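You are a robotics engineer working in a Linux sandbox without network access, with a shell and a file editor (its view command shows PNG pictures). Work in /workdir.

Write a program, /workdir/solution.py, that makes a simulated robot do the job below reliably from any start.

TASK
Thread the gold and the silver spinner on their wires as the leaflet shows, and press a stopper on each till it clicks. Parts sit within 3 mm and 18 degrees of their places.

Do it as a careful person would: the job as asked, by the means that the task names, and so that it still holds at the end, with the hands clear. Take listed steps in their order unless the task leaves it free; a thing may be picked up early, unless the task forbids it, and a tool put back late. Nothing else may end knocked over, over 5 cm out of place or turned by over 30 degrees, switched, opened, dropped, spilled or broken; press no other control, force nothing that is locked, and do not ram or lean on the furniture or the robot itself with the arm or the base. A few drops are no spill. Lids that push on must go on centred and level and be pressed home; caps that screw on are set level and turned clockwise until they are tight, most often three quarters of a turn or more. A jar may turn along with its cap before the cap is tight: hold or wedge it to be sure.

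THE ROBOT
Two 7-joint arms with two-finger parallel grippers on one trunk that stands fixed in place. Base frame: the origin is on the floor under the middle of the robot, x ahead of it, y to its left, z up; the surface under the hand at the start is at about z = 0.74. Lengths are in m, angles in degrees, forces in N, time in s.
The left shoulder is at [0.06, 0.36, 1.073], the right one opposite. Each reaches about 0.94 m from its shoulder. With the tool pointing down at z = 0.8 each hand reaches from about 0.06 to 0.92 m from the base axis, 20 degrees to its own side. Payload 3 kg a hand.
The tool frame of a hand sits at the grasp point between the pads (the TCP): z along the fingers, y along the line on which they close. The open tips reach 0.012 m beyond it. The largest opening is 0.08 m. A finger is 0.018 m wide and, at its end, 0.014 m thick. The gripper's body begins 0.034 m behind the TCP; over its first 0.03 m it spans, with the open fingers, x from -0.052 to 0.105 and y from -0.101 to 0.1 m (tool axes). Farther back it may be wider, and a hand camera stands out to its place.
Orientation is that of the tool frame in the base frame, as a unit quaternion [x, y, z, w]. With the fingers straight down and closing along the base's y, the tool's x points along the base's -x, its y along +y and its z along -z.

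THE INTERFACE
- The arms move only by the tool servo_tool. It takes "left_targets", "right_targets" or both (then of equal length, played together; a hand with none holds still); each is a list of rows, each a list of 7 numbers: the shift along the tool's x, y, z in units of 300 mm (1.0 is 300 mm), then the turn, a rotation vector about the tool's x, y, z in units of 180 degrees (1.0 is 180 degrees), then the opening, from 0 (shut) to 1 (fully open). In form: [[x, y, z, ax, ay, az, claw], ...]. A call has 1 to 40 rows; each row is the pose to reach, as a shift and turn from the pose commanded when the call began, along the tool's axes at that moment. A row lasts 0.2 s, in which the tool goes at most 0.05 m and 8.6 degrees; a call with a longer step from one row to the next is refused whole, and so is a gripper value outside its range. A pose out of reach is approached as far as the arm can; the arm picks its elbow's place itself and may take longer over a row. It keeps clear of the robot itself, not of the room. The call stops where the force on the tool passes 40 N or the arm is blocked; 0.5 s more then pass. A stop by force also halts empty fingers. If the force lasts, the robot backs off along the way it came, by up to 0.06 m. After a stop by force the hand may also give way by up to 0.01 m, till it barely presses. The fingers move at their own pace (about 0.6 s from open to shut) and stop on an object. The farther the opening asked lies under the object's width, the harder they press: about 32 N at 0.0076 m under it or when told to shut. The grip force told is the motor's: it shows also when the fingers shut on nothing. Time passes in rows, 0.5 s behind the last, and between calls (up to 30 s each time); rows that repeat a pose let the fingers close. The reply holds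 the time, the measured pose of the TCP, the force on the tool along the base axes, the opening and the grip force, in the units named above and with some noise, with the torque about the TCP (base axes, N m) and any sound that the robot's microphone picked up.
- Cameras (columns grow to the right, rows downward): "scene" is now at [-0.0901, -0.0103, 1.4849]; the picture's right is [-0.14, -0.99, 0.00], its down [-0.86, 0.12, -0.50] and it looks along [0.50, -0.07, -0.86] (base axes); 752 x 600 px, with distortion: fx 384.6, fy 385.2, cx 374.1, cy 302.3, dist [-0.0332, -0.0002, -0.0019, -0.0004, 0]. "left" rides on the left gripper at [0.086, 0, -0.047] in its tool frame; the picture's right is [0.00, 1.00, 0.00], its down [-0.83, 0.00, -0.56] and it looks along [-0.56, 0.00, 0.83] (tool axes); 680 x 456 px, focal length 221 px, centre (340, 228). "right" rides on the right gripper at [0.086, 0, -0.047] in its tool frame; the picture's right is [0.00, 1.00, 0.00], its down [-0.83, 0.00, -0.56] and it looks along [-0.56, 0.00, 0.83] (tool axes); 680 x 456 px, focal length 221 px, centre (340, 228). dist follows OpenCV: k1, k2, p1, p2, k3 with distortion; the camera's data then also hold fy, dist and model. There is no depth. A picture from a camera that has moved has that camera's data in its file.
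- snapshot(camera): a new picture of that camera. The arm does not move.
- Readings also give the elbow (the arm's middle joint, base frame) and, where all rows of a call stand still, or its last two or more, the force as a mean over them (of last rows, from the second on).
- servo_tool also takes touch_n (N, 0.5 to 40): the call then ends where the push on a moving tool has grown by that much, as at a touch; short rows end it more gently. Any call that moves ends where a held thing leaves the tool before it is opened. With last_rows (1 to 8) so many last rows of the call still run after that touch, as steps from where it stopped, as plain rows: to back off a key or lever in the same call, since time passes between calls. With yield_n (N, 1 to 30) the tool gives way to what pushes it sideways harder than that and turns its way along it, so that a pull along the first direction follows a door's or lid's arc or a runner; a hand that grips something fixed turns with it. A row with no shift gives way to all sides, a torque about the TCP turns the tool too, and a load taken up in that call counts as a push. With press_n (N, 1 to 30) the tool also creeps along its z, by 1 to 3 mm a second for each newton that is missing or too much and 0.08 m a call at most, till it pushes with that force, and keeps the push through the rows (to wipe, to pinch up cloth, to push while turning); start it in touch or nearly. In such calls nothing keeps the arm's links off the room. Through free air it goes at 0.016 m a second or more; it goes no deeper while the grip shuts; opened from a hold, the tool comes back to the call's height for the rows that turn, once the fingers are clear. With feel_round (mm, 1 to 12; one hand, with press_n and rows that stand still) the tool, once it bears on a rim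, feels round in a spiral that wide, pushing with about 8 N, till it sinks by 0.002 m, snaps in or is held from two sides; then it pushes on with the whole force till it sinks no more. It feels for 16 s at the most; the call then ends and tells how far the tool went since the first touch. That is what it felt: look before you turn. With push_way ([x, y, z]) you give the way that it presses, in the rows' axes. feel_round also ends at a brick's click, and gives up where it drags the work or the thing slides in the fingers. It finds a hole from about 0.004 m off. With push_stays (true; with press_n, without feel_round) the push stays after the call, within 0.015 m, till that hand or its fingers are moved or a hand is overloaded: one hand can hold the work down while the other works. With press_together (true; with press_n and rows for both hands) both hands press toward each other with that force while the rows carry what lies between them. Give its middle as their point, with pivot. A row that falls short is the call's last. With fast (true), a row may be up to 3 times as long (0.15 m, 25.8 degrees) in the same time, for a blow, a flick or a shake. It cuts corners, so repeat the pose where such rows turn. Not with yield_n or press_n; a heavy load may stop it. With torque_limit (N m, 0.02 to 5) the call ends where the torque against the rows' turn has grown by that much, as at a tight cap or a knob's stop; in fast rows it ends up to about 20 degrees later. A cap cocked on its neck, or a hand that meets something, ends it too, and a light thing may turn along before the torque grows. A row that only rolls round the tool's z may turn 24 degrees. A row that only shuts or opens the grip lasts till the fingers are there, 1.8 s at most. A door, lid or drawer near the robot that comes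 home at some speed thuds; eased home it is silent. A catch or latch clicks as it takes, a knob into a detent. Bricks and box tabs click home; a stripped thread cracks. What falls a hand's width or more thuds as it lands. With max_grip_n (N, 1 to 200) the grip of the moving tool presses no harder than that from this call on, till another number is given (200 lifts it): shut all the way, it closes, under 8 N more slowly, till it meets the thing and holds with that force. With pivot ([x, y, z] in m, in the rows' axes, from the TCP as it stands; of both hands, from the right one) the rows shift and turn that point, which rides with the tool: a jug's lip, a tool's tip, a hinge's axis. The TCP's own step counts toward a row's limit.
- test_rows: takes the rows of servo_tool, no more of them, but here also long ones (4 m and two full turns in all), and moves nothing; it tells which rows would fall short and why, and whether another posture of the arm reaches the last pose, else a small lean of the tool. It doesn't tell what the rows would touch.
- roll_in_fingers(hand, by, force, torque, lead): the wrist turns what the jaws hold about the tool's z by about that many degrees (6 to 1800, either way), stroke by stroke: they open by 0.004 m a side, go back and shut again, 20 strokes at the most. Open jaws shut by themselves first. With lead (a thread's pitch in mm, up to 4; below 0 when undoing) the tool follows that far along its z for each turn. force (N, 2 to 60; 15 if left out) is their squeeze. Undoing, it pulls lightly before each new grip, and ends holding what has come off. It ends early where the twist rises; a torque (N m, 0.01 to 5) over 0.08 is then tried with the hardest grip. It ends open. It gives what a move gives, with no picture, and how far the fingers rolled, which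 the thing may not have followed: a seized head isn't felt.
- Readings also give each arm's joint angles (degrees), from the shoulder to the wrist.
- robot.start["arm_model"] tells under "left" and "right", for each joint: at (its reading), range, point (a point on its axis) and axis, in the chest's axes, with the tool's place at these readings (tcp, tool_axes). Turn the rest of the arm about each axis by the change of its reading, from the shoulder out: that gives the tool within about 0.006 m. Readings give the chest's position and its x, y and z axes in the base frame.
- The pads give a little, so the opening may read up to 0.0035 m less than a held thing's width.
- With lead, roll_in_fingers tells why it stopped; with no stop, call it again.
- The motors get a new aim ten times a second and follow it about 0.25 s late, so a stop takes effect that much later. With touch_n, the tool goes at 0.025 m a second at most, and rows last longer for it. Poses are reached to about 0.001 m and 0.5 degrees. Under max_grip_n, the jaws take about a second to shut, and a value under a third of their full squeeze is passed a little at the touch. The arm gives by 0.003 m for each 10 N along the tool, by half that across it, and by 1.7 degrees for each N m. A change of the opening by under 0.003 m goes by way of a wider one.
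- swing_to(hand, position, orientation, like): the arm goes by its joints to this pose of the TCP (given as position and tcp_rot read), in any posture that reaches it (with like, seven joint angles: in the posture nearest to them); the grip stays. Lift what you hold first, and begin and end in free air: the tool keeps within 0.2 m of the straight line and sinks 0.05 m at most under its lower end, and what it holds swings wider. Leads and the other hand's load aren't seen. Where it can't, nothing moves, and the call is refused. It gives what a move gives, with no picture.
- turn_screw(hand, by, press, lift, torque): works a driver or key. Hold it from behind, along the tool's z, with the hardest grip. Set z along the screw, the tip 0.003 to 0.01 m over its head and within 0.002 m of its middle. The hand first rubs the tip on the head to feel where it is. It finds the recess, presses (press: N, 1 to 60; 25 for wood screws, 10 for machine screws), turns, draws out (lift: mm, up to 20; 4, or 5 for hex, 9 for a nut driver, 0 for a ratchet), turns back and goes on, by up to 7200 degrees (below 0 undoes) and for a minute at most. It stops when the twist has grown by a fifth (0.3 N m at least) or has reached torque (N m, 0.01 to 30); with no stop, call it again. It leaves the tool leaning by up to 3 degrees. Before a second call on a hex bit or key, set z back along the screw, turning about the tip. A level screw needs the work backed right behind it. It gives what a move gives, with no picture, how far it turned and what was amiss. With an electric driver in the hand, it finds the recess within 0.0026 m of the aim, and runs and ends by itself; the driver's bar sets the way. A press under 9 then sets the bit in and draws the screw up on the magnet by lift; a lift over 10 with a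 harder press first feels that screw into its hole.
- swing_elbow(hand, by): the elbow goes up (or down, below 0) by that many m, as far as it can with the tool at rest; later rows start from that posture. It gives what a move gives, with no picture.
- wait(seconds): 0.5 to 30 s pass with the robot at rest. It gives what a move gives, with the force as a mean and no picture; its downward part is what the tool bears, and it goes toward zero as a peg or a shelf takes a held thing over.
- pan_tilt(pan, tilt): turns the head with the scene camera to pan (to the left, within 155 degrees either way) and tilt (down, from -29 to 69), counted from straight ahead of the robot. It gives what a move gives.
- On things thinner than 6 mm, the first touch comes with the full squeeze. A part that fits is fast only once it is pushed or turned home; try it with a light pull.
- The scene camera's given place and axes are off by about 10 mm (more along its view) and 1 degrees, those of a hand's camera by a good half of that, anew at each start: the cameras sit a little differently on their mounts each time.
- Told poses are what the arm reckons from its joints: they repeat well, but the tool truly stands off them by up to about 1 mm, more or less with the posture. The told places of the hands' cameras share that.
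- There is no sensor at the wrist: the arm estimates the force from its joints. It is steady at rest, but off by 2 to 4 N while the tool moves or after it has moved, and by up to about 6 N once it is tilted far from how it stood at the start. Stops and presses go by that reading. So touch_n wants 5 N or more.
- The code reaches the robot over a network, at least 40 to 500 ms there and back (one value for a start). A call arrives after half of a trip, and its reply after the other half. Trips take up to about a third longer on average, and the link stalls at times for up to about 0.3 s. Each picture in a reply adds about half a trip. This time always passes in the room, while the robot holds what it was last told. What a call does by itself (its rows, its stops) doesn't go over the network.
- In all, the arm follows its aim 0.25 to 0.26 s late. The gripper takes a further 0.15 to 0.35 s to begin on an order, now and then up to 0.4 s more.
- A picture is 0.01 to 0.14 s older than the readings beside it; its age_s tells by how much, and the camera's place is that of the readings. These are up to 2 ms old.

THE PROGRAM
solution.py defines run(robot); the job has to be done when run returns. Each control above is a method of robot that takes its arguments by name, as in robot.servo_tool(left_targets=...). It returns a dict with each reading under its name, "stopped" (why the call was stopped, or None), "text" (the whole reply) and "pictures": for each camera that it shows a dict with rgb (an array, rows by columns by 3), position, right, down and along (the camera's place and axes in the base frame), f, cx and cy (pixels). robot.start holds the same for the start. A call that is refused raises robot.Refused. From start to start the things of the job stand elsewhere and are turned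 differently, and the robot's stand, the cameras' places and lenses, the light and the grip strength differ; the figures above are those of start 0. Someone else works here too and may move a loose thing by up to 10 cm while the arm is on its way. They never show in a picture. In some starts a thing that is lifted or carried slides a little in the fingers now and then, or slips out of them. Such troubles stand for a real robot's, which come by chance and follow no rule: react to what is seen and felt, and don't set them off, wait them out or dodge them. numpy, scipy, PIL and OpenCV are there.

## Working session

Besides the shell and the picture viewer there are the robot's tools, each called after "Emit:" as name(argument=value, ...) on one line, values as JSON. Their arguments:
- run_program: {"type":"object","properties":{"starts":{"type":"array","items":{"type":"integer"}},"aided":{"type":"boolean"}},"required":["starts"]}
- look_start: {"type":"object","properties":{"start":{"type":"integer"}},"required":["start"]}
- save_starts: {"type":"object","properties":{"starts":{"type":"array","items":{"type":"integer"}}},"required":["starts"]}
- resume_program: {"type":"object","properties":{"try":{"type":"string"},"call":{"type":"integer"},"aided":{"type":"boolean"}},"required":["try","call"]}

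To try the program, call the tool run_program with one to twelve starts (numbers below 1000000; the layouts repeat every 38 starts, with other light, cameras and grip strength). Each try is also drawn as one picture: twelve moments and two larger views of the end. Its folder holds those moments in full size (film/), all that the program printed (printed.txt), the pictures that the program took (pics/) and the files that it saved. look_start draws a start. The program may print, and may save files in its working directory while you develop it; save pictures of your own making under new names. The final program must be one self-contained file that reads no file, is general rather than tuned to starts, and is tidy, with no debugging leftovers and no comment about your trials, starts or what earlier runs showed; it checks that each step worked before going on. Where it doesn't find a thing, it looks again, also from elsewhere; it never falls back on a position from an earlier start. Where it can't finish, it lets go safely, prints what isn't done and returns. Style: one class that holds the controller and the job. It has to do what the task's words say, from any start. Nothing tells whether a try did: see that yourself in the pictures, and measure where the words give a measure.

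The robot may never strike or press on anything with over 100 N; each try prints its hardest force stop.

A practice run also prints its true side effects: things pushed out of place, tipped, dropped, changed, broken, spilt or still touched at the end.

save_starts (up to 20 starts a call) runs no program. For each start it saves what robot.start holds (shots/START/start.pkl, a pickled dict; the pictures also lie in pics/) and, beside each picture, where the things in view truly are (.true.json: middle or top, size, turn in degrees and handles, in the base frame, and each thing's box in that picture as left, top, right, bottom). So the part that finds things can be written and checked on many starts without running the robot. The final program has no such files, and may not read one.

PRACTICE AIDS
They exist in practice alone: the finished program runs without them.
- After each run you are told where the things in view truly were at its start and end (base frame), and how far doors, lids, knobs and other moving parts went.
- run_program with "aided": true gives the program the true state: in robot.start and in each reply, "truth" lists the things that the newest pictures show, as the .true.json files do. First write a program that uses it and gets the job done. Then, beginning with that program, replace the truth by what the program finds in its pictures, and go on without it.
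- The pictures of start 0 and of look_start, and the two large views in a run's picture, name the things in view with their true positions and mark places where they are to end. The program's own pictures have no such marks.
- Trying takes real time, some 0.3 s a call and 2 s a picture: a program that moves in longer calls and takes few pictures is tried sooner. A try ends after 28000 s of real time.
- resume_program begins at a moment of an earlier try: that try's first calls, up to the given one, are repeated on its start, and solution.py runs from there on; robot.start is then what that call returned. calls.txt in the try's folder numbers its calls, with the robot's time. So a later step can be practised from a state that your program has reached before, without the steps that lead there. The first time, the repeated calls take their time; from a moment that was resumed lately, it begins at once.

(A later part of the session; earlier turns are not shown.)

```bash
cd /workdir && cat > dev/seg.sh <<'EOF'
# seg.sh run from to [pattern to drop]
awk -v a=$2 -v b=$3 '{if($1+0>0)n=$1+0; if(n>=a&&n<=b)print}' runs/$1/out.txt | grep -v -E "plan_carry NONE|place_jig|${4:-xxxx}" | awk '/plan_carry/{p=$0;next} {if(p)print p; p=""; print}' | sed -E 's/ +/ /g; s/TRUE err/E/' | cut -c1-${W:-130}
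EOF
sh dev/seg.sh 022_start13 431 615 fit_jig; echo; grep -h -E "set_jaws|creep" runs/022_start20/out.txt | sed -n '19,30p'| cut -c1-120; sh dev/seg.sh 022_start7 354 446 fit_jig
```

```text
 431 608 sight_on_wire gold blade 0.58 dz-0.5 [543.2 107. 856.1] t9 y66 E [-0.2 1.1 -0.4] t9 y66 
 431 608 ===== silver blade
 431 608 plan_carry r c10.0(3.5,0.9) p0>0 w52 o[0. 9.] 
 437 618 observe 0.40/0.40 b-0.15 [ 777.8 -126.2 752.9] t117 y-115 E [ 2.8 -1.2 3.7] t40 y-101 
 440 621 observe 0.46/0.43 b-0.59 [ 772.1 -123.5 746.2] t42 y-101 E [0.1 0.1 0.2] t40 y-101 
 443 624 observe 0.48/0.50 b-0.74 [ 772.1 -123.6 746.3] t42 y-102 E [0.2 0. 0.2] t40 y-101 
 449 634 observe 0.47/0.37 b-0.83 [ 771.6 -123.5 746.7] t41 y-101 E [-0.1 0. 0.4] t40 y-101 
 449 634 plan_carry r c10.2(3.2,0.4) p0>0 w52 o[0. 8.] 
 455 643 observe 0.47/0.41 b-1.21 [ 771.5 -123.5 746.7] t41 y-101 E [-0.1 0. 0.4] t40 y-101 
 458 647 observe 0.46/0.37 b-1.52 [ 771.5 -123.5 746.7] t41 y-101 E [-0.1 0. 0.4] t40 y-101 
 461 650 observe 0.47/0.48 b-1.67 [ 771.6 -123.5 746.7] t41 y-102 E [-0.1 -0. 0.4] t40 y-101 
 461 650 plan_carry r c9.7(2.8,0.3) p0>0 w52 o[0. 8.] 
 470 663 creep False 754.4:0/0 754.4:-0/0 754.3:2/0 754.1:4/1
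 472 666 set_jaws width 50.9 F[-1.2 -0.2 2.4] 
 473 666 ! stopped in row 3 (right hand): the held thing left the tool; the commanded pose is now the measured one None [ 767.7 -1
Setback: the silver blade is not in the fingers.
 476 673 ===== silver blade
 485 684 find_parts 5 of 1 grey:0.43 pink:0.43 grey:0.36 (8s)
 485 684 plan_carry l c3.3(1.6,0.8) p-23>10 w7 o[-1.5 7. ] 
 492 704 observe 0.17/0.17 b0.00 [266.7 1.8 746. ] t61 y110 E [-497.1 170.2 5.7] t40 y-99 
 495 708 observe 0.37/0.54 b-0.07 [274.4 -2.2 746.6] t47 y146 E [-502.4 163.4 0.5] t40 y-99 
 498 711 observe 0.29/0.55 b-0.44 [292.3 9.6 747.1] t40 y173 E [-493.2 161.8 0.4] t40 y-99 
Setback: the silver blade isn't where it was seen.
 505 724 ===== silver blade
 515 736 find_parts 4 of 1 grey:0.43 pink:0.43 grey:0.36 (7s)
 552 805 find_parts 5 of 5 grey:0.42 (39s)
 552 805 plan_carry r c9.2(2.8,0.4) p0>0 w52 o[0. 8.] 
 556 838 observe 0.42/0.42 b-0.21 [ 767.9 -128.7 747.4] t41 y-95 E [-0.7 0.6 1. ] t40 y-99 
 559 841 observe 0.40/0.37 b-0.16 [ 766.2 -128.9 749.5] t39 y-94 E [-1.5 0.5 2.5] t40 y-99 
 562 844 observe 0.41/0.49 b-0.58 [ 769.2 -129.3 746.7] t41 y-100 E [0.3 0.1 0.3] t40 y-99 
 567 852 observe 0.43/0.35 b-0.58 [ 769.5 -129.3 746.5] t41 y-100 E [0.4 0.1 0.2] t40 y-99 
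 567 852 plan_carry r c9.5(2.8,0.2) p0>0 w52 o[0. 8.] 
 573 862 observe 0.43/0.42 b-1.01 [ 769.5 -129.3 746.5] t41 y-99 E [0.4 0.1 0.2] t40 y-99 
 576 865 observe 0.43/0.36 b-1.24 [ 769.4 -129.3 746.5] t41 y-99 E [0.4 0.1 0.2] t40 y-99 
 579 868 observe 0.44/0.47 b-1.46 [ 769.4 -129.3 746.5] t41 y-99 E [0.4 0.1 0.3] t40 y-99 
 579 868 plan_carry r c9.2(2.3,0.3) p0>0 w52 o[0. 8.] 
 589 882 creep False 755.1:0/0 754.2:0/0 753.9:2/0 753.9:2/0 753.8:4/0
 591 885 set_jaws width 51.2 F[-0.6 -1.8 2.3] 
 592 885 ! stopped in row 3 (right hand): the held thing left the tool; the commanded pose is now the measured one None [ 765.9 -1
Setback: the silver blade is not in the fingers.
 595 892 ===== silver blade
 604 902 find_parts 5 of 1 grey:0.42 (6s)
 604 902 plan_carry l c8.3(2.1,1.0) p-20>-20 w52 o[-3. 8.] 
 611 921 observe 0.15/0.15 b0.00 [460.7 64.4 753.2] t116 y-113 E [-304.9 198.2 4. ] t40 y-99 
Setback: the silver blade isn't where it was seen.
 615 928 ===== silver blade

 466   640 creep False 754.0:0/0 754.0:-0/0 753.3:1/0 753.2:2/1 753.0:4/0
 468   643 set_jaws width 51.1 F[-0.3  0.2  1.5] 
 564   785 creep False 754.0:0/0 753.4:1/0 753.4:1/0 753.3:3/0 753.2:5/0
 566   789 set_jaws width 51.1 F[ 1.2 -1.6  3.6] 
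 604   843 creep False 754.0:0/0 754.1:0/0 753.5:1/1 753.5:2/1 753.4:4/0
 606   847 set_jaws width 51.1 F[-0.4 -2.7  2.6] 
 654   918 creep False 753.7:0/0 753.8:0/0 753.2:1/1 753.2:3/1 753.2:5/1
 656   922 set_jaws width 51.1 F[ 0.2 -1.   3. ] 
 694   973 creep False 753.7:0/0 753.3:1/0 753.2:2/0 753.0:2/0 752.9:4/1
 696   977 set_jaws width 51.4 F[ 0.4 -1.3  1.5] 
 734  1032 creep False 754.7:0/0 753.8:-0/1 753.5:1/1 753.4:2/1 753.3:4/1
 736  1035 set_jaws width 51.4 F[ 0.9 -2.   2.2] 
 354 542 sight_on_wire blue bead 0.60 dz-1.2 [617.7 23.2 844.7] t0 y-179 E [-0.3 0.2 -0.3] t0 y-75 
 354 542 ===== gold blade
 354 542 plan_carry r c7.1(1.6,0.2) p-1>0 w24 o[-0. 7.] 
 360 549 observe 0.43/0.43 b0.00 [563.5 52.5 750.9] t121 y73 E [-0.4 -0.2 -0. ] t120 y77 
 363 553 observe 0.44/0.42 b-0.00 [563.6 52.6 750.8] t121 y74 E [-0.2 -0.1 -0. ] t120 y77 
Setback: the gold blade isn't where it was seen.
 367 560 ===== gold blade
 383 582 find_parts 6 of 1 silv:0.42 pink:0.43 grey:0.40 grey:0.34 gold:0.43 (11s)
 383 582 plan_carry r c12.9(2.4,0.3) p-2>0 w23 o[0. 9.] 
 389 602 observe 0.43/0.43 b-0.00 [563.4 53. 749.4] t121 y75 E [-0.3 0.2 -1.4] t120 y77 
 392 606 observe 0.46/0.43 b0.00 [563.7 52.4 751. ] t120 y76 E [-0.1 -0.4 0. ] t120 y77 
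Setback: the gold blade isn't where it was seen.
 396 612 ===== gold blade
 412 635 find_parts 6 of 1 silv:0.42 pink:0.43 grey:0.40 grey:0.34 gold:0.27 (8s)
Setback: there is no way to grip the gold blade.
 413 647 ===== gold blade
 429 673 find_parts 6 of 1 silv:0.42 pink:0.43 grey:0.40 grey:0.34 gold:0.33 (12s)
 429 673 plan_carry l c4.1(1.2,1.9) p0>0 w9 o[1.5 7. ] 
Setback: the gold blade isn't where it was seen.
 436 699 ===== gold blade
 445 710 find_parts 6 of 1 silv:0.42 pink:0.43 grey:0.40 grey:0.34 (4s)
Setback: there is no way to grip the gold blade.
 446 718 ===== gold blade
```

```bash
cd /workdir && wc -l src/*.py dev/*.py && ls runs | tail -20 && df -h . | tail -1
```

```text
    99 src/10_head.py
   112 src/20_shapes.py
    32 src/25_kit.py
    85 src/27_parts.py
   136 src/30_vision.py
    94 src/35_camera.py
    55 src/40_arm.py
    71 src/50_scene.py
    56 src/52_relief.py
   191 src/55_find.py
   227 src/60_plan.py
   509 src/90_job.py
    37 dev/base.py
    16 dev/bias0.py
    30 dev/blade0.py
    15 dev/blade1.py
     9 dev/body0.py
    22 dev/body1.py
     7 dev/bore0.py
    48 dev/cal0.py
     8 dev/cal9.py
    18 dev/edge0.py
     8 dev/exam0.py
    71 dev/exp1.py
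    24 dev/exp2.py
    27 dev/exp3.py
    19 dev/exp4.py
    23 dev/exp5.py
    15 dev/exp6.py
     3 dev/exp7.py
    17 dev/exp8.py
    19 dev/fing0.py
    25 dev/fix0.py
    17 dev/grid.py
     8 dev/hand0.py
    13 dev/hand1.py
    41 dev/jig0.py
    23 dev/leaf0.py
   104 dev/lib.py
    34 dev/meas.py
     9 dev/meas2.py
    17 dev/mont.py
    17 dev/ortho0.py
    30 dev/pad0.py
     9 dev/pad9.py
    15 dev/part0.py
    13 dev/part1.py
     4 dev/part2.py
     9 dev/part3.py
    12 dev/part4.py
    15 dev/plan0.py
    13 dev/rep.py
    15 dev/scene0.py
     8 dev/show0.py
     9 dev/sub.py
     9 dev/tab0.py
    81 dev/trace.py
     7 dev/truth.py
     5 dev/v8.py
    19 dev/why.py
    21 dev/why2.py
    19 dev/why3.py
    11 dev/why4.py
     5 dev/why5.py
    11 dev/wire0.py
  2751 total
018_start30
018_start31
018_start33
018_start34
018_start35
018_start36
018_start37
019_start13
019_start2
019_start22
019_start7
019_start9
020_start13
021_start13
022_start13
022_start2
022_start20
022_start22
022_start4
022_start7
/dev/vda        252G  4.0G   78G   5% /
```

```bash
cd /workdir && cat src/10_head.py src/20_shapes.py src/25_kit.py src/27_parts.py
```

```text
"""Threads the gold and the silver pike spinner on the jig's wires and caps them.

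All lengths are in metres and all poses are 4 x 4 matrices in the base frame,
unless a name or a docstring says otherwise.
"""
import itertools
from types import SimpleNamespace as Record

import cv2
import numpy as np
from scipy import ndimage
from scipy.optimize import least_squares
from scipy.spatial.transform import Rotation

MM = 1e-3
DEG = np.pi / 180
X, Y, Z = np.eye(3)
TABLE = 0.74


# ---------------------------------------------------------------- geometry

def dot(a, b):
    return np.einsum("...i,...i->...", a, b)


def length(vector):
    return np.sqrt(dot(vector, vector))


def unit(vector):
    return vector / (length(vector)[..., None] + 1e-12)


def rotation(vector):
    return Rotation.from_rotvec(vector).as_matrix()


def spun(degrees):
    """Turns about z."""
    return rotation(np.multiply.outer(degrees, DEG * Z))


def rotation_vector(matrix):
    return Rotation.from_matrix(matrix).as_rotvec()


def angle_between(a, b):
    return np.arccos(np.clip(dot(unit(a), unit(b)), -1, 1))


def pose(place=(0, 0, 0), turn=np.eye(3)):
    """One pose, or a batch of them if the place or the turn is a batch."""
    place, turn = np.asarray(place, float), np.asarray(turn, float)
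    result = np.zeros(np.broadcast_shapes(place.shape[:-1], turn.shape[:-2]) + (4, 4))
    result[..., :3, :3], result[..., :3, 3], result[..., 3, 3] = turn, place, 1
    return result


def place_of(frame):
    return frame[..., :3, 3]


def turn_of(frame):
    return frame[..., :3, :3]


def transposed(matrices):
    return np.ascontiguousarray(np.swapaxes(matrices, -1, -2))


def inverse(frame):
    return np.linalg.inv(frame)


def apply(frame, points):
    """Carries a point or rows of points out of a frame, or out of each of a batch."""
    points = np.asarray(points, float)
    if points.ndim == 1:
        return turn_of(frame) @ points + place_of(frame)
    return points @ transposed(turn_of(frame)) + place_of(frame)[..., None, :]


def shifted(frame, shift):
    return pose(place_of(frame) + shift, turn_of(frame))


def altered(record, **changes):
    return Record(**{**vars(record), **changes})


def grid(*axes):
    return np.stack(np.meshgrid(*axes, indexing="ij"), -1).reshape(-1, len(axes))


def spaced(low, high, step):
    return np.linspace(low, high, 1 + int(np.ceil(np.linalg.norm(np.subtract(high, low)) / step)))


# ---------------------------------------------------------------- shapes
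# A shape is what a thing shows of itself as edges. Its makers take millimetres.
# A crease row: point, tangent, the normals of two faces, and the least cosine
# between one of these and the line of sight at which the crease is seen.
# A flank row (the side of a turned part): centre, radius, normal (outward, up).

def line(start, end, count, face=Z, least=-1.0):
    start, end = np.array(start, float), np.array(end, float)
    return [[*(start + (end - start) * (k + 0.5) / count) * MM, *unit(end - start), *face, *face, least]
            for k in range(count)]


def frame_lines(corners, step):
    return [row for a, b in zip(corners, np.roll(corners, -1, axis=0))
            for row in line(a, b, max(2, round(np.linalg.norm(b - a) / step)))]


def rectangle(x, y, z, half_x, half_y, step):
    return frame_lines([(x + i * half_x, y + j * half_y, z) for i, j in ((-1, -1), (1, -1), (1, 1), (-1, 1))], step)


def ring(radius, z, slopes, count, least=0.1):
    """A circle round the z axis; slopes are the elevations of its two faces' normals in degrees."""
    rows = []
    for angle in (np.arange(count) + 0.5) * 2 * np.pi / count:
        out = np.cos(angle) * X + np.sin(angle) * Y
        first, second = (np.cos(s * DEG) * out + np.sin(s * DEG) * Z for s in slopes)
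        rows.append([*(radius * out + z * Z) * MM, *np.cross(Z, out), *first, *second, least])
    return rows


def flank(profile, step, x=0.0):
    """The side of a turned part from its profile of (radius, z) pairs, bottom first."""
    rows = []
    for low, high in itertools.pairwise(np.array(profile, float)):
        count = max(1, round(np.linalg.norm(high - low) / step))
        widening, rise = unit(high - low)
        for radius, z in low + np.outer((np.arange(count) + 0.5) / count, high - low):
            rows.append([x * MM, 0, z * MM, radius * MM, rise, -widening])
    return rows


def shape(creases=(), flanks=(), ball=0.0, stripes=()):
    """Stripes are crease rows that show as thin dark lines."""
    return Record(creases=np.reshape([*stripes, *creases], (-1, 13)), stripes=len(stripes),
                  flanks=np.reshape(flanks, (-1, 6)), ball=ball * MM)


def outline(form, poses, eye):
    """For a batch of poses: edge points, the normals of their planes of sight, and which are seen."""
    eye = np.einsum("bji,bj->bi", turn_of(poses), eye - place_of(poses))[:, None]
    rows = form.creases
    sight = unit(eye - rows[:, :3])
    points = [np.broadcast_to(rows[:, :3], sight.shape)]
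    normals = [np.cross(rows[:, 3:6], sight)]
    seen = [np.maximum(dot(sight, rows[:, 6:9]), dot(sight, rows[:, 9:12])) > rows[:, 12]]
    if len(form.flanks):
        centre, (radius, outward, upward) = form.flanks[:, :3], form.flanks[:, 3:].T
        reach = eye - centre
        toward = unit(reach * [1, 1, 0])
        cosine = (radius - upward * reach[..., 2] / outward) / np.hypot(reach[..., 0], reach[..., 1])
        sine = np.sqrt(np.clip(1 - cosine ** 2, 0, 1))
        for side in (-1, 1):
            out = np.clip(cosine, -1, 1)[..., None] * toward + sine[..., None] * (toward @ spun(side * 90))
            points.append(centre + radius[:, None] * out)
            normals.append(outward[:, None] * out + upward[:, None] * Z)
            seen.append(sine > 0.3)
    if form.ball:
        toward = unit(eye)
        first = unit(np.cross(toward, Z + 1e-3 * X))
        angles = np.arange(28)[:, None] * 2 * np.pi / 28
        sine = form.ball / np.linalg.norm(eye, axis=-1, keepdims=True)
        out = sine * toward + np.sqrt(np.abs(1 - sine ** 2)) * (np.cos(angles) * first
                                                               + np.sin(angles) * np.cross(toward, first))
        points.append(form.ball * out)
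        normals.append(out)
        seen.append(np.abs(out[..., 2]) < 0.92)
    return (apply(poses, np.concatenate(points, 1)),
            np.concatenate(normals, 1) @ transposed(turn_of(poses)), np.concatenate(seen, 1))


def turned(profile):
    """Points that cover a turned solid densely, from its profile of (radius, z) pairs."""
    radius, z = np.vstack([spaced(low, high, 0.7) for low, high in itertools.pairwise(profile)]).T
    turns = rotation(np.outer(spaced(0, 2 * np.pi, 0.7 / radius.max()), Z))
    return apply(pose(turn=turns), np.outer(radius, X) + np.outer(z, Z)).reshape(-1, 3) * MM


def block(low, high, step):
    """Points that cover the faces of a box."""
    points = grid(*(spaced(a, b, step) for a, b in zip(low, high)))
    return points[np.any((points == low) | (points == high), axis=1)] * MM


def circle(radius, count):
    return radius * spun(np.arange(count) * 360 / count) @ X


def drum(radius, low, high, step):
    """Points that cover the side of a cylinder round the z axis."""
    return np.vstack([circle(radius, 24) + z * Z for z in spaced(low, high, step)]) * MM


def sparse(points, count=None):
    """So many of the points, or all, in such an order that the first ones are spread as widely as can be."""
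    chosen, distance = [], np.full(len(points), np.inf)
    for _ in range(count or len(points)):
        chosen.append(points[distance.argmax()])
        distance = np.minimum(distance, np.linalg.norm(points - chosen[-1], axis=1))
    return np.array(chosen)


# ---------------------------------------------------------------- the bench

def pads_shape(opening):
    edges = np.array([[(9.5, 2, 9.1), (9.5, 7, 9.1)], [(9.5, 9.08, 7), (9.5, 9.08, -4.5)],
                      [(7.5, 8.15, -5.9), (-6.5, 8.15, -5.9)], [(-8.1, 2, -5.9), (-8.1, 7, -5.9)]])
    return shape([row for side in (-1, 1) for start, end in (edges + Y * opening / 2 / MM) * [1, side, 1]
                  for row in line(start, end, 6)])


def leaflet_panel(left, right, bottom, top, step):
    return frame_lines([u * X + v * LEAFLET_UP for u, v in ((left, bottom), (right, bottom), (right, top), (left, top))],
                       step)


WIRE_X, WIRE_TIP, CHUCK_TOP, BOARD_TOP, COLLAR_TOP = 55 * MM, 143 * MM, 47 * MM, 9 * MM, 15 * MM
LEAFLET_UP = rotation(-30 * DEG * X) @ Z
# The pegs of the right board in millimetres (x, y, top); the left board mirrors them.
PEGS = np.array([(-60, 45, 28), (0, -25, 28), (0, 45, 28), (55, 45, 60), (-60, -25, 38), (60, -25, 27), (-60, -65, 29)])

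TABLE_SHAPE = shape(line((-400, -590, 0), (-400, 440, 0), 30) + line((-240, 600, 0), (380, 600, 0), 20)
                    + line((-390, -600, 0), (380, -600, 0), 20))
LEAFLET_SHAPE = shape(leaflet_panel(-210.5, 210.5, 5.5, 320, 30) + leaflet_panel(9.3, 192.4, 16, 84.8, 15))
BOARD_SHAPE = shape(rectangle(0, 0, 7, 99.8, 89.6, 12) + rectangle(0, -79.2, 7.6, 42.7, 7.2, 12))


def jig_shape(bare_from):
    """The jig's two labels, and its wires from the heights at which they are bare."""
    return shape([row for x in (-55, 55) for row in rectangle(x, -25.4, 25.2, 32.25, 9.72, 5)],
                 [row for x, low in zip((-55, 55), bare_from) if low < 138 * MM
                  for row in flank([(1, low / MM), (1, 141)], 3, x)])


# ---------------------------------------------------------------- the kit
# A part's frame has its origin in the middle of the bore, and z up along the bore as it sits on the wire.

def family(name, profile, form, mouths, tilts, leaf=np.empty((0, 3)), waist=0.0):
    """What parts of one form share. Mouths are the open ends (1 is the top), tilts the turns about y at
    which such a part rests, and the waist is the height at which it is gripped."""
    core, half = turned([(1.5, profile[0][1]), *profile, (1.5, profile[-1][1])]), profile[-1][1]
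    outside = sparse(np.vstack([core, leaf]), 80)
    middle = (outside.min(0) + outside.max(0)) / 2 * bool(len(leaf))
    inside = sparse(leaf if len(leaf) else core, 40)
    bores = [row for end in mouths for row in ring(1.6, end * (half - 0.9), (end * 90,) * 2, 10, least=0.6)]
    return Record(family=name, shape=form, core=core, leaf=leaf, mouths=mouths, tilts=tilts, waist=waist * MM,
                  detail=altered(form, creases=np.vstack([form.creases, bores])),
                  half=half * MM, radius=max(profile)[0] * MM, outside=outside, middle=middle,
                  inside=0.6 * inside + 0.4 * inside.mean(0), extent=np.linalg.norm(outside - middle, axis=1).max())


def bead(radius, half):
    profile = [(np.sqrt(radius ** 2 - z ** 2), z) for z in np.linspace(-half, half, 9)]
    return family("bead", profile, shape(ball=radius - 0.2), [1, -1], [0])


def body():
    profile = [(5.3, -13), (6.7, -11), (6.8, -8), (6.75, -4), (6.45, 0), (5.85, 4), (4.95, 8), (2.9, 13)]
    form = shape(ring(2.9, 13, (25, 90), 12) + ring(5.3, -13, (-20, -90), 14), flank(profile, 1.5),
                 stripes=ring(6.7, -8, (0, 0), 28, least=0.15) + ring(6.7, -4, (0, 0), 28, least=0.15))
    return family("body", profile, form, [1, -1], [0, 90], waist=-5)


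def stopper():
    form = shape(ring(4.1, 6.5, (45, 90), 14) + ring(5.9, 4.4, (0, 45), 18) + ring(5.9, -6.0, (0, -90), 18),
                 flank([(5.9, -5), (5.9, 4)], 1.5))
    return family("stopper", [(6, -6.5), (6, 4.4), (4.1, 6.5)], form, [-1], [0, 90, 180])


def leaf_points(angles, share=1.0):
    """Points round a blade's leaf in millimetres, at a share of its width."""
    return ([8.6, 0, 0.65] + np.outer(1 - np.cos(angles), [11.1, 0, -17.75])
            + np.outer(share * 11.93 * np.sin(angles) * (1 - 0.23 * np.cos(angles)), Y))


def blade():
    sleeve = [(3.9, -5.4), (3.9, 5.4)]
    rim = [row for a, b in itertools.pairwise(leaf_points(np.linspace(0.25, 2 * np.pi - 0.25, 49))) for row in line(a, b, 1)]
    form = shape(rim + ring(3.9, 5.4, (0, 90), 12) + ring(3.9, -5.4, (0, -90), 12), flank(sleeve, 2))
    leaf = [leaf_points(np.linspace(0, np.pi, 90), share) * MM for share in np.linspace(-1, 1, 35)]
    return family("blade", sleeve, form, [1, -1], [-40, 120], np.vstack([*leaf, block((4, -1, 0), (9, 1, 2), 0.7)]))


def kind(name, its_family, colour):
    """A kind of part; its colour is its usual tint against the table, which varies more if it gleams."""
    return Record(name=f"{name} {its_family.family}", colour=np.array(colour), gleam=its_family.family == "blade",
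                  **vars(its_family))


LARGE, MIDDLE, SMALL, BODY, BLADE = bead(8, 7.4), bead(7, 6.4), bead(6, 5.3), body(), blade()
LEAF_WAIST, LEAF_WIDTH = np.array([22, 0, -20.7]) * MM, 24.5 * MM
WIRES = ("gold", "silver")
# The leaflet's steps: what goes on the gold wire and what on the silver one.
STEPS = [
    (kind("red", LARGE, (-0.8, 1.3, 0.9)), kind("green", LARGE, (-0.6, -0.8, 0.35))),
    (kind("brass", BODY, (-0.75, 0.3, 1.25)), kind("nickel", BODY, (-0.25, 0.05, 0.15))),
    (kind("yellow", MIDDLE, (-0.1, 0.2, 1.6)), kind("white", MIDDLE, (0.3, 0.0, 0.0))),
    (kind("black", SMALL, (-1.3, 0.15, 0.2)), kind("blue", SMALL, (-0.75, -0.3, -0.8))),
    (kind("gold", BLADE, (-0.45, 0.3, 1.35)), kind("silver", BLADE, (-0.1, 0.05, 0.1))),
    (kind("orange", SMALL, (-0.5, 0.8, 1.15)), kind("pink", SMALL, (-0.2, 0.7, 0.0))),
    (kind("grey", stopper(), (-0.3, 0.0, -0.1)),) * 2,
]
BLADE_STEP, DROOP = 4, 9 * DEG
FORK = np.array([18, 0, -1]) * MM  # where the TCP is, in a blade's frame, when the fingers straddle its leaf
FORK_LAG = 8  # the degrees by which the leaf trails the fingers that swing it


def on_wire(jig, wire, height, spin=0.0):
    """The pose of a part on a wire; at spin 0 (degrees) its x points outward, as a blade's has to."""
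    return jig @ pose(turn=rotation(np.pi * (1 - wire) * Z)) @ pose(WIRE_X * X + np.multiply.outer(height, Z), spun(spin))


def seat_height(step):
    """How high over the table the middle of a step's part ends."""
    if STEPS[step][0].family == "stopper":
        return WIRE_TIP - 2.5 * MM
    return CHUCK_TOP + sum(2 * sort.half for sort, _ in STEPS[:step]) + STEPS[step][0].half
```

```bash
cd /workdir && cat src/30_vision.py src/35_camera.py src/40_arm.py src/50_scene.py
```

```text
# ---------------------------------------------------------------- fitting shapes to pictures
# A view: rgb, camera (pose; x right, y down, z along), f, centre, hidden (a mask), and the marks found in it.

DIRECTIONS = 12


def project(view, points):
    """Pixels and depths of points."""
    local = np.tensordot(turn_of(view.camera), points - place_of(view.camera), (0, -1))
    depth = np.maximum(local[2], 1e-3)
    return np.stack([view.centre[k] + view.f * local[k] / depth for k in (0, 1)], -1), depth


def pixel_index(view, pixels):
    """Row and column of pixels, and whether they show the scene."""
    rows, columns = view.hidden.shape
    row = np.clip(np.rint(pixels[..., 1]), 0, rows - 1).astype(int)
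    column = np.clip(np.rint(pixels[..., 0]), 0, columns - 1).astype(int)
    return row, column, ~view.hidden[row, column]


def grain_of(response):
    size = np.linalg.norm(np.atleast_3d(response)[::2, ::2], axis=-1)
    return max(np.sqrt(np.mean(size[size <= np.percentile(size, 70)] ** 2)), 2.0)


def edge_field(smooth):
    """The strength and direction of steps in brightness and colour."""
    slopes = [cv2.Sobel(smooth, -1, *order) for order in ((1, 0), (0, 1))]
    opponents = np.float32([[0.58, 0.58, 0.58], [1.3, 0, -1.3], [0.75, -1.5, 0.75]]) / grain_of(slopes[0])
    across, down = (cv2.transform(slope, opponents) for slope in slopes)
    a, b = (across ** 2 - down ** 2).sum(2), 2 * (across * down).sum(2)
    return np.sqrt(np.hypot(a, b)), np.arctan2(b, a) / 2


def stripe_field(smooth):
    """The strength and direction of thin dark lines."""
    xx, xy, yy = (cv2.Sobel(smooth.sum(2), -1, *order) for order in ((2, 0), (1, 1), (0, 2)))
    return np.minimum(xx + yy, np.hypot(xx - yy, 2 * xy)).clip(0) / grain_of(xx), np.arctan2(2 * xy, xx - yy) / 2


def find_marks(rgb, field):
    """The crests of a field as rows of (column, row, weight) and, for each direction, a map of the nearest one."""
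    strength, angle = field(cv2.GaussianBlur(rgb.astype(np.float32), (0, 0), 0.8))
    row, column = np.indices(strength.shape, dtype=np.float32)
    cosine, sine = np.cos(angle), np.sin(angle)
    ahead, behind, far_ahead, far_behind = (
        cv2.remap(strength, column + step * cosine, row + step * sine, cv2.INTER_LINEAR) for step in (1, -1, 3, -3))
    crisp = strength - 1.3 * np.minimum(far_ahead, far_behind)
    peak = (strength > ahead) & (strength >= behind) & (crisp > 2.2)
    offset = 0.5 * (ahead - behind)[peak] / (2 * strength - ahead - behind)[peak]
    rows = np.stack([column[peak] + offset * cosine[peak], row[peak] + offset * sine[peak],
                     crisp[peak] / (crisp[peak] + 3)], 1)
    number = np.cumsum(peak).reshape(peak.shape)
    nearest = np.zeros((DIRECTIONS, *peak.shape), np.min_scalar_type(len(rows)))
    for k in range(DIRECTIONS):
        alike = peak & (np.abs(np.cos(angle - k * np.pi / DIRECTIONS)) > np.cos(21 * DEG))
        closest = ndimage.distance_transform_edt(~alike, return_distances=False, return_indices=True)
        nearest[k] = (number * alike)[tuple(closest)]
    return np.vstack([np.zeros(3), rows]), nearest


def nearest_marks(view, field, index):
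    if field not in view.marks:
        view.marks[field] = find_marks(view.rgb, field)
    rows, nearest = view.marks[field]
    return rows.take(nearest[tuple(index)], axis=0)


def match(form, poses, view, width):
    """Pairs a shape's outline with a view's marks; width is the reach of a pairing in pixels."""
    points, normals, seen = outline(form, poses, place_of(view.camera))
    pixels, depth = project(view, points)
    row, column, shown = pixel_index(view, pixels)
    flat = normals @ view.camera[:3, :2]
    scale = length(flat) + 1e-12
    direction = np.rint(np.arctan2(flat[..., 1], flat[..., 0]) * DIRECTIONS / np.pi).astype(int) % DIRECTIONS
    index = np.array([direction, row, column])
    marks = nearest_marks(view, edge_field, index)
    if form.stripes:
        marks[:, :form.stripes] = nearest_marks(view, stripe_field, index[..., :form.stripes])
    gap = marks[..., :2] - pixels
    miss = dot(gap, flat) / scale
    aside = np.maximum(dot(gap, gap) - miss ** 2 - 0.5, 0)
    support = (seen & shown) * marks[..., 2] * np.exp(-(miss ** 2 + 0.5 * aside) / (2 * width ** 2))
    return Record(points=points, pull=normals * (view.f / (depth * scale))[..., None], miss=miss,
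                  support=support, seen=seen, shown=seen & shown)


def score(form, poses, views, width=0.8):
    """The share of a shape's outline that the views bear out, for a batch of poses."""
    support, count = np.zeros(len(poses)), np.zeros(len(poses))
    for view in views:
        for start in range(0, len(poses), 500):
            batch = slice(start, start + 500)
            pairs = match(form, poses[batch], view, width)
            support[batch] += pairs.support.sum(1)
            count[batch] += pairs.shown.sum(1) + 0.1 * pairs.seen.sum(1) / len(views)
    return support / np.maximum(count, 1)


def refine(form, poses, views, slack, widths, anchors=None):
    """Draws a batch of poses onto the edges.

    slack holds the standard deviations of a pose about its anchor: three shifts and three turns.
    """
    anchors = poses if anchors is None else anchors
    stiffness = 1 / np.maximum(slack, 1e-6) ** 2
    for width in widths:
        drift = np.hstack([place_of(poses) - place_of(anchors),
                           rotation_vector(turn_of(poses) @ np.swapaxes(turn_of(anchors), -1, -2))])
        system, force = np.diag(stiffness) + np.zeros((len(poses), 6, 6)), -stiffness * drift
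        for view in views:
            pairs = match(form, poses, view, width)
            slope = np.concatenate([pairs.pull, np.cross(pairs.points - place_of(poses)[:, None], pairs.pull)], -1)
            weighted = np.swapaxes(slope * (pairs.support / width ** 2)[..., None], 1, 2)
            system = system + weighted @ slope
            force = force + (weighted @ pairs.miss[..., None])[..., 0]
        step = np.linalg.solve(system, force[..., None])[..., 0]
        poses = pose(place_of(poses) + step[:, :3], rotation(step[:, 3:]) @ turn_of(poses))
    return poses


def fit(form, guesses, views, slack, reach=3.0, keep=60):
    """The pose that explains the edges best, and its score; reach is how many pixels a guess may be off."""
    guesses = anchors = np.reshape(guesses, (-1, 4, 4))
    for width in np.geomspace(reach, 0.8, 4):
        if len(guesses) > keep:
            best = np.argsort(-score(form, guesses, views, width))[:keep]
            guesses, anchors = guesses[best], anchors[best]
        guesses = refine(form, guesses, views, slack, [width] * 3, anchors)
        keep = max(keep // 2, 4)
    scores = score(form, guesses, views)
    return guesses[scores.argmax()], scores.max()


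# ---------------------------------------------------------------- the hand cameras

def told_camera(picture):
    axes = np.transpose([picture[name] for name in ("right", "down", "along")])
    return pose(picture["position"], rotation(rotation_vector(axes)))


def make_view(picture, tool, mount, opening):
    """A view from a hand camera's picture; mount is the camera's pose in the tool frame."""
    view = Record(rgb=picture["rgb"], camera=tool @ mount, tool=tool, f=picture["f"], marks={},
                  centre=np.array([picture["cx"], picture["cy"]]) - 0.5,
                  hidden=np.pad(np.zeros(np.subtract(picture["rgb"].shape[:2], 6), bool), 3, constant_values=True))
    for side in (-1, 1):
        pad, finger = grid([-9.5, 9.5], [-0.8, 14], [-7, 9.3]), grid([-11.5, 11.5], [12, 30], [-39])
        for corners in (pad, np.vstack([grid([-9.5, 9.5], [8, 15], [9.3]), finger])):
            view.hidden |= covered(view, apply(tool, (corners * MM + Y * opening / 2) * [1, side, 1]))
    view.hidden |= covered(view, apply(tool, grid([-22, 22], [-100, 100], [-36, -51]) * MM))
    return view


def covered(view, corners):
    """The mask of the pixels that a convex solid covers."""
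    ends = np.array(list(itertools.combinations(corners, 2)))
    points = np.linspace(ends[:, 0], ends[:, 1], 12).reshape(-1, 3)
    pixels, depth = project(view, points)
    mask = np.zeros(view.hidden.shape, np.uint8)
    if np.any(depth > 0.01):
        cv2.fillConvexPoly(mask, cv2.convexHull(np.rint(pixels[depth > 0.01]).astype(np.int32)), 1)
    return mask > 0


def window(view, centre, radius):
    """The part of a view that shows a ball of that radius, or None if it is out of the picture."""
    pixel, depth = project(view, centre)
    if not np.all((pixel > 0) & (pixel < view.hidden.shape[::-1])):
        return None
    half = radius * np.hypot(view.f, pixel - view.centre) / depth + 8
    (left, top), (right, bottom) = np.maximum(pixel - half, 0).astype(int), (pixel + half).astype(int)
    hidden = np.pad(view.hidden[top:bottom, left:right][2:-2, 2:-2], 2, constant_values=True)
    return altered(view, rgb=view.rgb[top:bottom, left:right].copy(), hidden=hidden, centre=view.centre - [left, top],
                   marks={})


def windows(views, centre, radius):
    return [part for view in views if (part := window(view, centre, radius))]


def seen_tcp(views, opening):
    """Where the TCP is in the camera's axes, from the pads, which stay sharp in the mean of the views."""
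    mean = altered(views[0], rgb=np.mean([view.rgb for view in views], axis=0), hidden=np.zeros_like(views[0].hidden),
                   marks={})
    guesses = shifted(mean.tool, grid(*[spaced(-24, 24, 2)] * 3) * MM)
    pads, _ = fit(pads_shape(opening), guesses, [mean], [5 * MM] * 3 + [DEG] * 3, reach=4, keep=200)
    return apply(inverse(mean.camera), place_of(pads))


def matching_spots(views):
    """Pairs of views that show the same spot, and the two rays to it in the cameras' axes."""
    sift = cv2.SIFT_create(contrastThreshold=0.02, enable_precise_upscale=True)
    spots = []
    for view in views:
        grey = (255 * (cv2.cvtColor(view.rgb, cv2.COLOR_RGB2GRAY) / 255) ** 0.6).astype(np.uint8)
        spots.append(sift.detectAndCompute(grey, cv2.erode(np.uint8(~view.hidden), np.ones((15, 15)))))
    matches = np.array([
        (i, j, *spots[i][0][best.queryIdx].pt, *spots[j][0][best.trainIdx].pt)
        for i, j in itertools.combinations(range(len(views)), 2) if min(len(spots[i][0]), len(spots[j][0])) > 2
        for best, second in cv2.BFMatcher().knnMatch(spots[i][1], spots[j][1], k=2)
        if best.distance < 0.75 * second.distance and spots[i][0][best.queryIdx].size < 8]).reshape(-1, 3, 2)
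    matches = matches[np.abs(matches[:, 1] - matches[:, 2]).max(1) > 3]
    return matches[:, 0].astype(int), np.insert((matches[:, 1:] - views[0].centre) / views[0].f, 2, 1, axis=2)


def true_mount(views, opening):
    """The camera's pose in the tool frame that puts the pads where they show and makes rays to one spot meet."""
    pairs, rays = matching_spots(views)
    tools, tcp = np.array([view.tool for view in views]), seen_tcp(views, opening)
    told = turn_of(inverse(views[0].tool) @ views[0].camera)

    def mount(twist):
        return pose(turn=told @ rotation(twist * DEG)) @ pose(-tcp)

    def misses(twist):
        cameras = (tools @ mount(twist))[pairs]
        sights = np.einsum("npij,npj->npi", turn_of(cameras), rays)
        planes = np.cross(np.diff(place_of(cameras), axis=1), sights[:, ::-1])
        slopes = np.einsum("npji,npj->npi", turn_of(cameras), planes)[..., :2]
        return np.append(views[0].f * (sights * planes)[:, 0].sum(1) / np.linalg.norm(slopes, axis=(1, 2)), twist / 4)

    twist = np.zeros(3)
    for scale in (2, 0.8, 0.4):
        twist = least_squares(misses, twist, loss="cauchy", f_scale=scale).x
    return mount(twist)


# ---------------------------------------------------------------- the arms

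SIDE = {"left": 1, "right": -1}
FINGERS_DOWN = np.diag([-1.0, 1.0, -1.0])
EASY_POSTURE = [0, -20, 0, 130, 0, 70, 0]  # joint angles in degrees, with the elbow over the shoulder
# Tool poses of the left hand: x, y, z, yaw, pitch.
PARK, HOME = (0.36, 0.36, 1.17, 0, 0), (0.5, 0.2, 1.1, 0, 10)
SURVEY = [HOME, (0.5, 0.32, 0.96, 0, 0), (0.68, 0.33, 0.93, -80, 25), (0.7, 0.3, 0.93, -10, 10),
          (0.68, 0.15, 0.94, -60, -10), (0.7, 0.08, 0.93, 0, 15), (0.55, 0.12, 0.94, 50, 0), (0.5, 0.12, 0.96, 0, 10)]


def attitude(yaw, pitch=0.0):
    """A tool turn, from degrees. At yaw 0 the camera is on the robot's side; pitch turns its gaze downward."""
    return rotation(np.multiply.outer(yaw, Z * DEG)) @ FINGERS_DOWN @ rotation(np.multiply.outer(pitch, Y * DEG))


def own_side(hand, x, y, z, yaw, pitch):
    """A tool pose given for the left hand, mirrored for the right one."""
    return pose([x, SIDE[hand] * y, z], attitude(SIDE[hand] * yaw, pitch))


def shoulder(hand):
    return np.array([0.06, 0.36 * SIDE[hand], 1.073])


def lean_and_yaw(hand, tool):
    """The tool's lean from straight down (a rotation vector), and its yaw within the wrist's range."""
    along = tool[:3, 2]
    lean = unit(np.cross(-Z, along)) * angle_between(-Z, along)
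    across = rotation(-lean) @ tool[:3, 1]
    out = place_of(tool) - shoulder(hand)
    middle = np.arctan2(out[1], out[0]) - SIDE[hand] * 45 * DEG
    return lean, middle + (np.arctan2(-across[0], across[1]) - middle + np.pi) % (2 * np.pi) - np.pi


def way(hand, start, goal, step=0.045):
    """Evenly spaced tool poses after start up to goal, turning the way that the wrist can go."""
    (lean0, yaw0), (lean1, yaw1) = lean_and_yaw(hand, start), lean_and_yaw(hand, goal)
    count = max(1, np.linalg.norm(place_of(goal) - place_of(start)) / step,
                (np.linalg.norm(lean1 - lean0) + abs(yaw1 - yaw0)) / (8.3 * DEG))
    share = np.linspace(0, 1, 1 + int(np.ceil(count)))[1:, None]
    return pose(place_of(start) + share * (place_of(goal) - place_of(start)),
                rotation(lean0 + share * (lean1 - lean0)) @ rotation((yaw0 + share * (yaw1 - yaw0)) * Z) @ FINGERS_DOWN)


def rows_for(start, poses, opening):
    """The rows that lead through poses; their turns keep growing past half a turn."""
    steps = inverse(start) @ poses
    turns = rotation_vector(turn_of(steps))
    for earlier, turn in itertools.pairwise(turns):
        if length(turn - earlier) > np.pi:
            turn -= 2 * np.pi * unit(turn)
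    return np.column_stack([place_of(steps) / 0.3, turns / np.pi, np.full(len(steps), opening / 0.08)]).tolist()


# ---------------------------------------------------------------- finding the fixtures

FLAT = [10 * MM, 10 * MM, 0, 0, 0, 3 * DEG]


def standing(xs, ys, yaws):
    """Poses on the table for all combinations of these places and yaws (in degrees)."""
    rows = grid(xs, ys, [TABLE], yaws)
    return pose(rows[:, :3], spun(rows[:, 3]))


def find_fixture(form, guesses, views):
    """Searches the two highest views for a large thing, then fits it to all."""
    highest = sorted(views, key=lambda view: -view.camera[2, 3])[:2]
    rough, _ = fit(form, guesses, highest, FLAT, reach=5)
    return fit(form, shifted(rough, grid(spaced(-12, 12, 3), spaced(-12, 12, 3), [0]) * MM), views, FLAT, keep=10)


def find_fixtures(views):
    """The table, the leaflet and the left and the right board, or None if one of them doesn't show."""
    found = [find_fixture(TABLE_SHAPE, standing(spaced(0.45, 1.0, 0.01), spaced(-0.3, 0.3, 0.01), [-3, 0, 3]), views)]
    x, y, _ = place_of(found[0][0])
    found.append(find_fixture(LEAFLET_SHAPE, standing(x + spaced(0.05, 0.3, 0.012), y + spaced(-0.2, 0.2, 0.012),
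                                                      spaced(-108, -72, 3)), views))
    for side in (1, -1):
        found.append(find_fixture(BOARD_SHAPE, standing(x + spaced(-0.18, 0.15, 0.012), y + side * spaced(0.1, 0.42, 0.012),
                                                        spaced(-120, -60, 6)), views))
    (table, leaflet, *boards), scores = zip(*found)
    return Record(table=table, leaflet=leaflet, boards=boards) if min(scores) > 0.3 else None


def table_white(views):
    """The gains that make the table grey in these views."""
    points = grid(spaced(0.4, 0.8, 0.02), spaced(-0.52, 0.44, 0.02), [TABLE])
    colours = np.vstack([colours_at(view, points) for view in views]) + 1
    return np.nanmedian(colours.mean(1, keepdims=True) / colours, axis=0)


def colours_at(view, points):
    """The colours that points have in a view; NaN where they are hidden."""
    pixels = project(view, points)[0]
    layers = [ndimage.map_coordinates(view.rgb[..., k], [pixels[..., 1], pixels[..., 0]], np.float32, order=1)
              for k in range(3)]
    return np.where(pixel_index(view, pixels)[2][..., None], np.stack(layers, -1), np.nan)


def tint(colours):
    """Log lightness, redness and yellowness."""
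    return np.log(colours + np.float32(4)) @ np.float32([[0.35, 1, 0.5], [0.5, -1, 0.5], [0.15, 0, -1]])


def label_guesses(view):
    """Poses of the jig that would put its gold label on a yellow patch of the view."""
    _, red, yellow = np.moveaxis(tint(cv2.blur(view.rgb, (3, 3))), -1, 0)
    mask = cv2.morphologyEx(np.uint8((yellow > 0.7) & (red < 0.5) & ~view.hidden), cv2.MORPH_CLOSE, np.ones((5, 5)))
    _, _, stats, centres = cv2.connectedComponentsWithStats(mask)
    rays = np.insert((centres[1:] - view.centre) / view.f, 2, 1, axis=1) @ turn_of(view.camera).T
    depths = (TABLE + 25 * MM - view.camera[2, 3]) / rays[:, 2]
    areas = stats[1:, cv2.CC_STAT_AREA] * (depths / view.f / MM) ** 2
    labels = (place_of(view.camera) + depths[:, None] * rays)[(depths > 0) & (areas > 200) & (areas < 3000)]
    turns = spun(np.arange(0, 360, 4))
    offsets = pose(grid(spaced(43, 67, 4), [25.4], [-25]) * MM)
    return (pose(labels[:, None, None], turns[:, None]) @ offsets).reshape(-1, 4, 4)


def find_jig(view, form):
    """The jig's pose and score from one view."""
    guesses = label_guesses(view)
    return fit(form, guesses, [view], FLAT, reach=4) if len(guesses) else (None, 0.0)
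```

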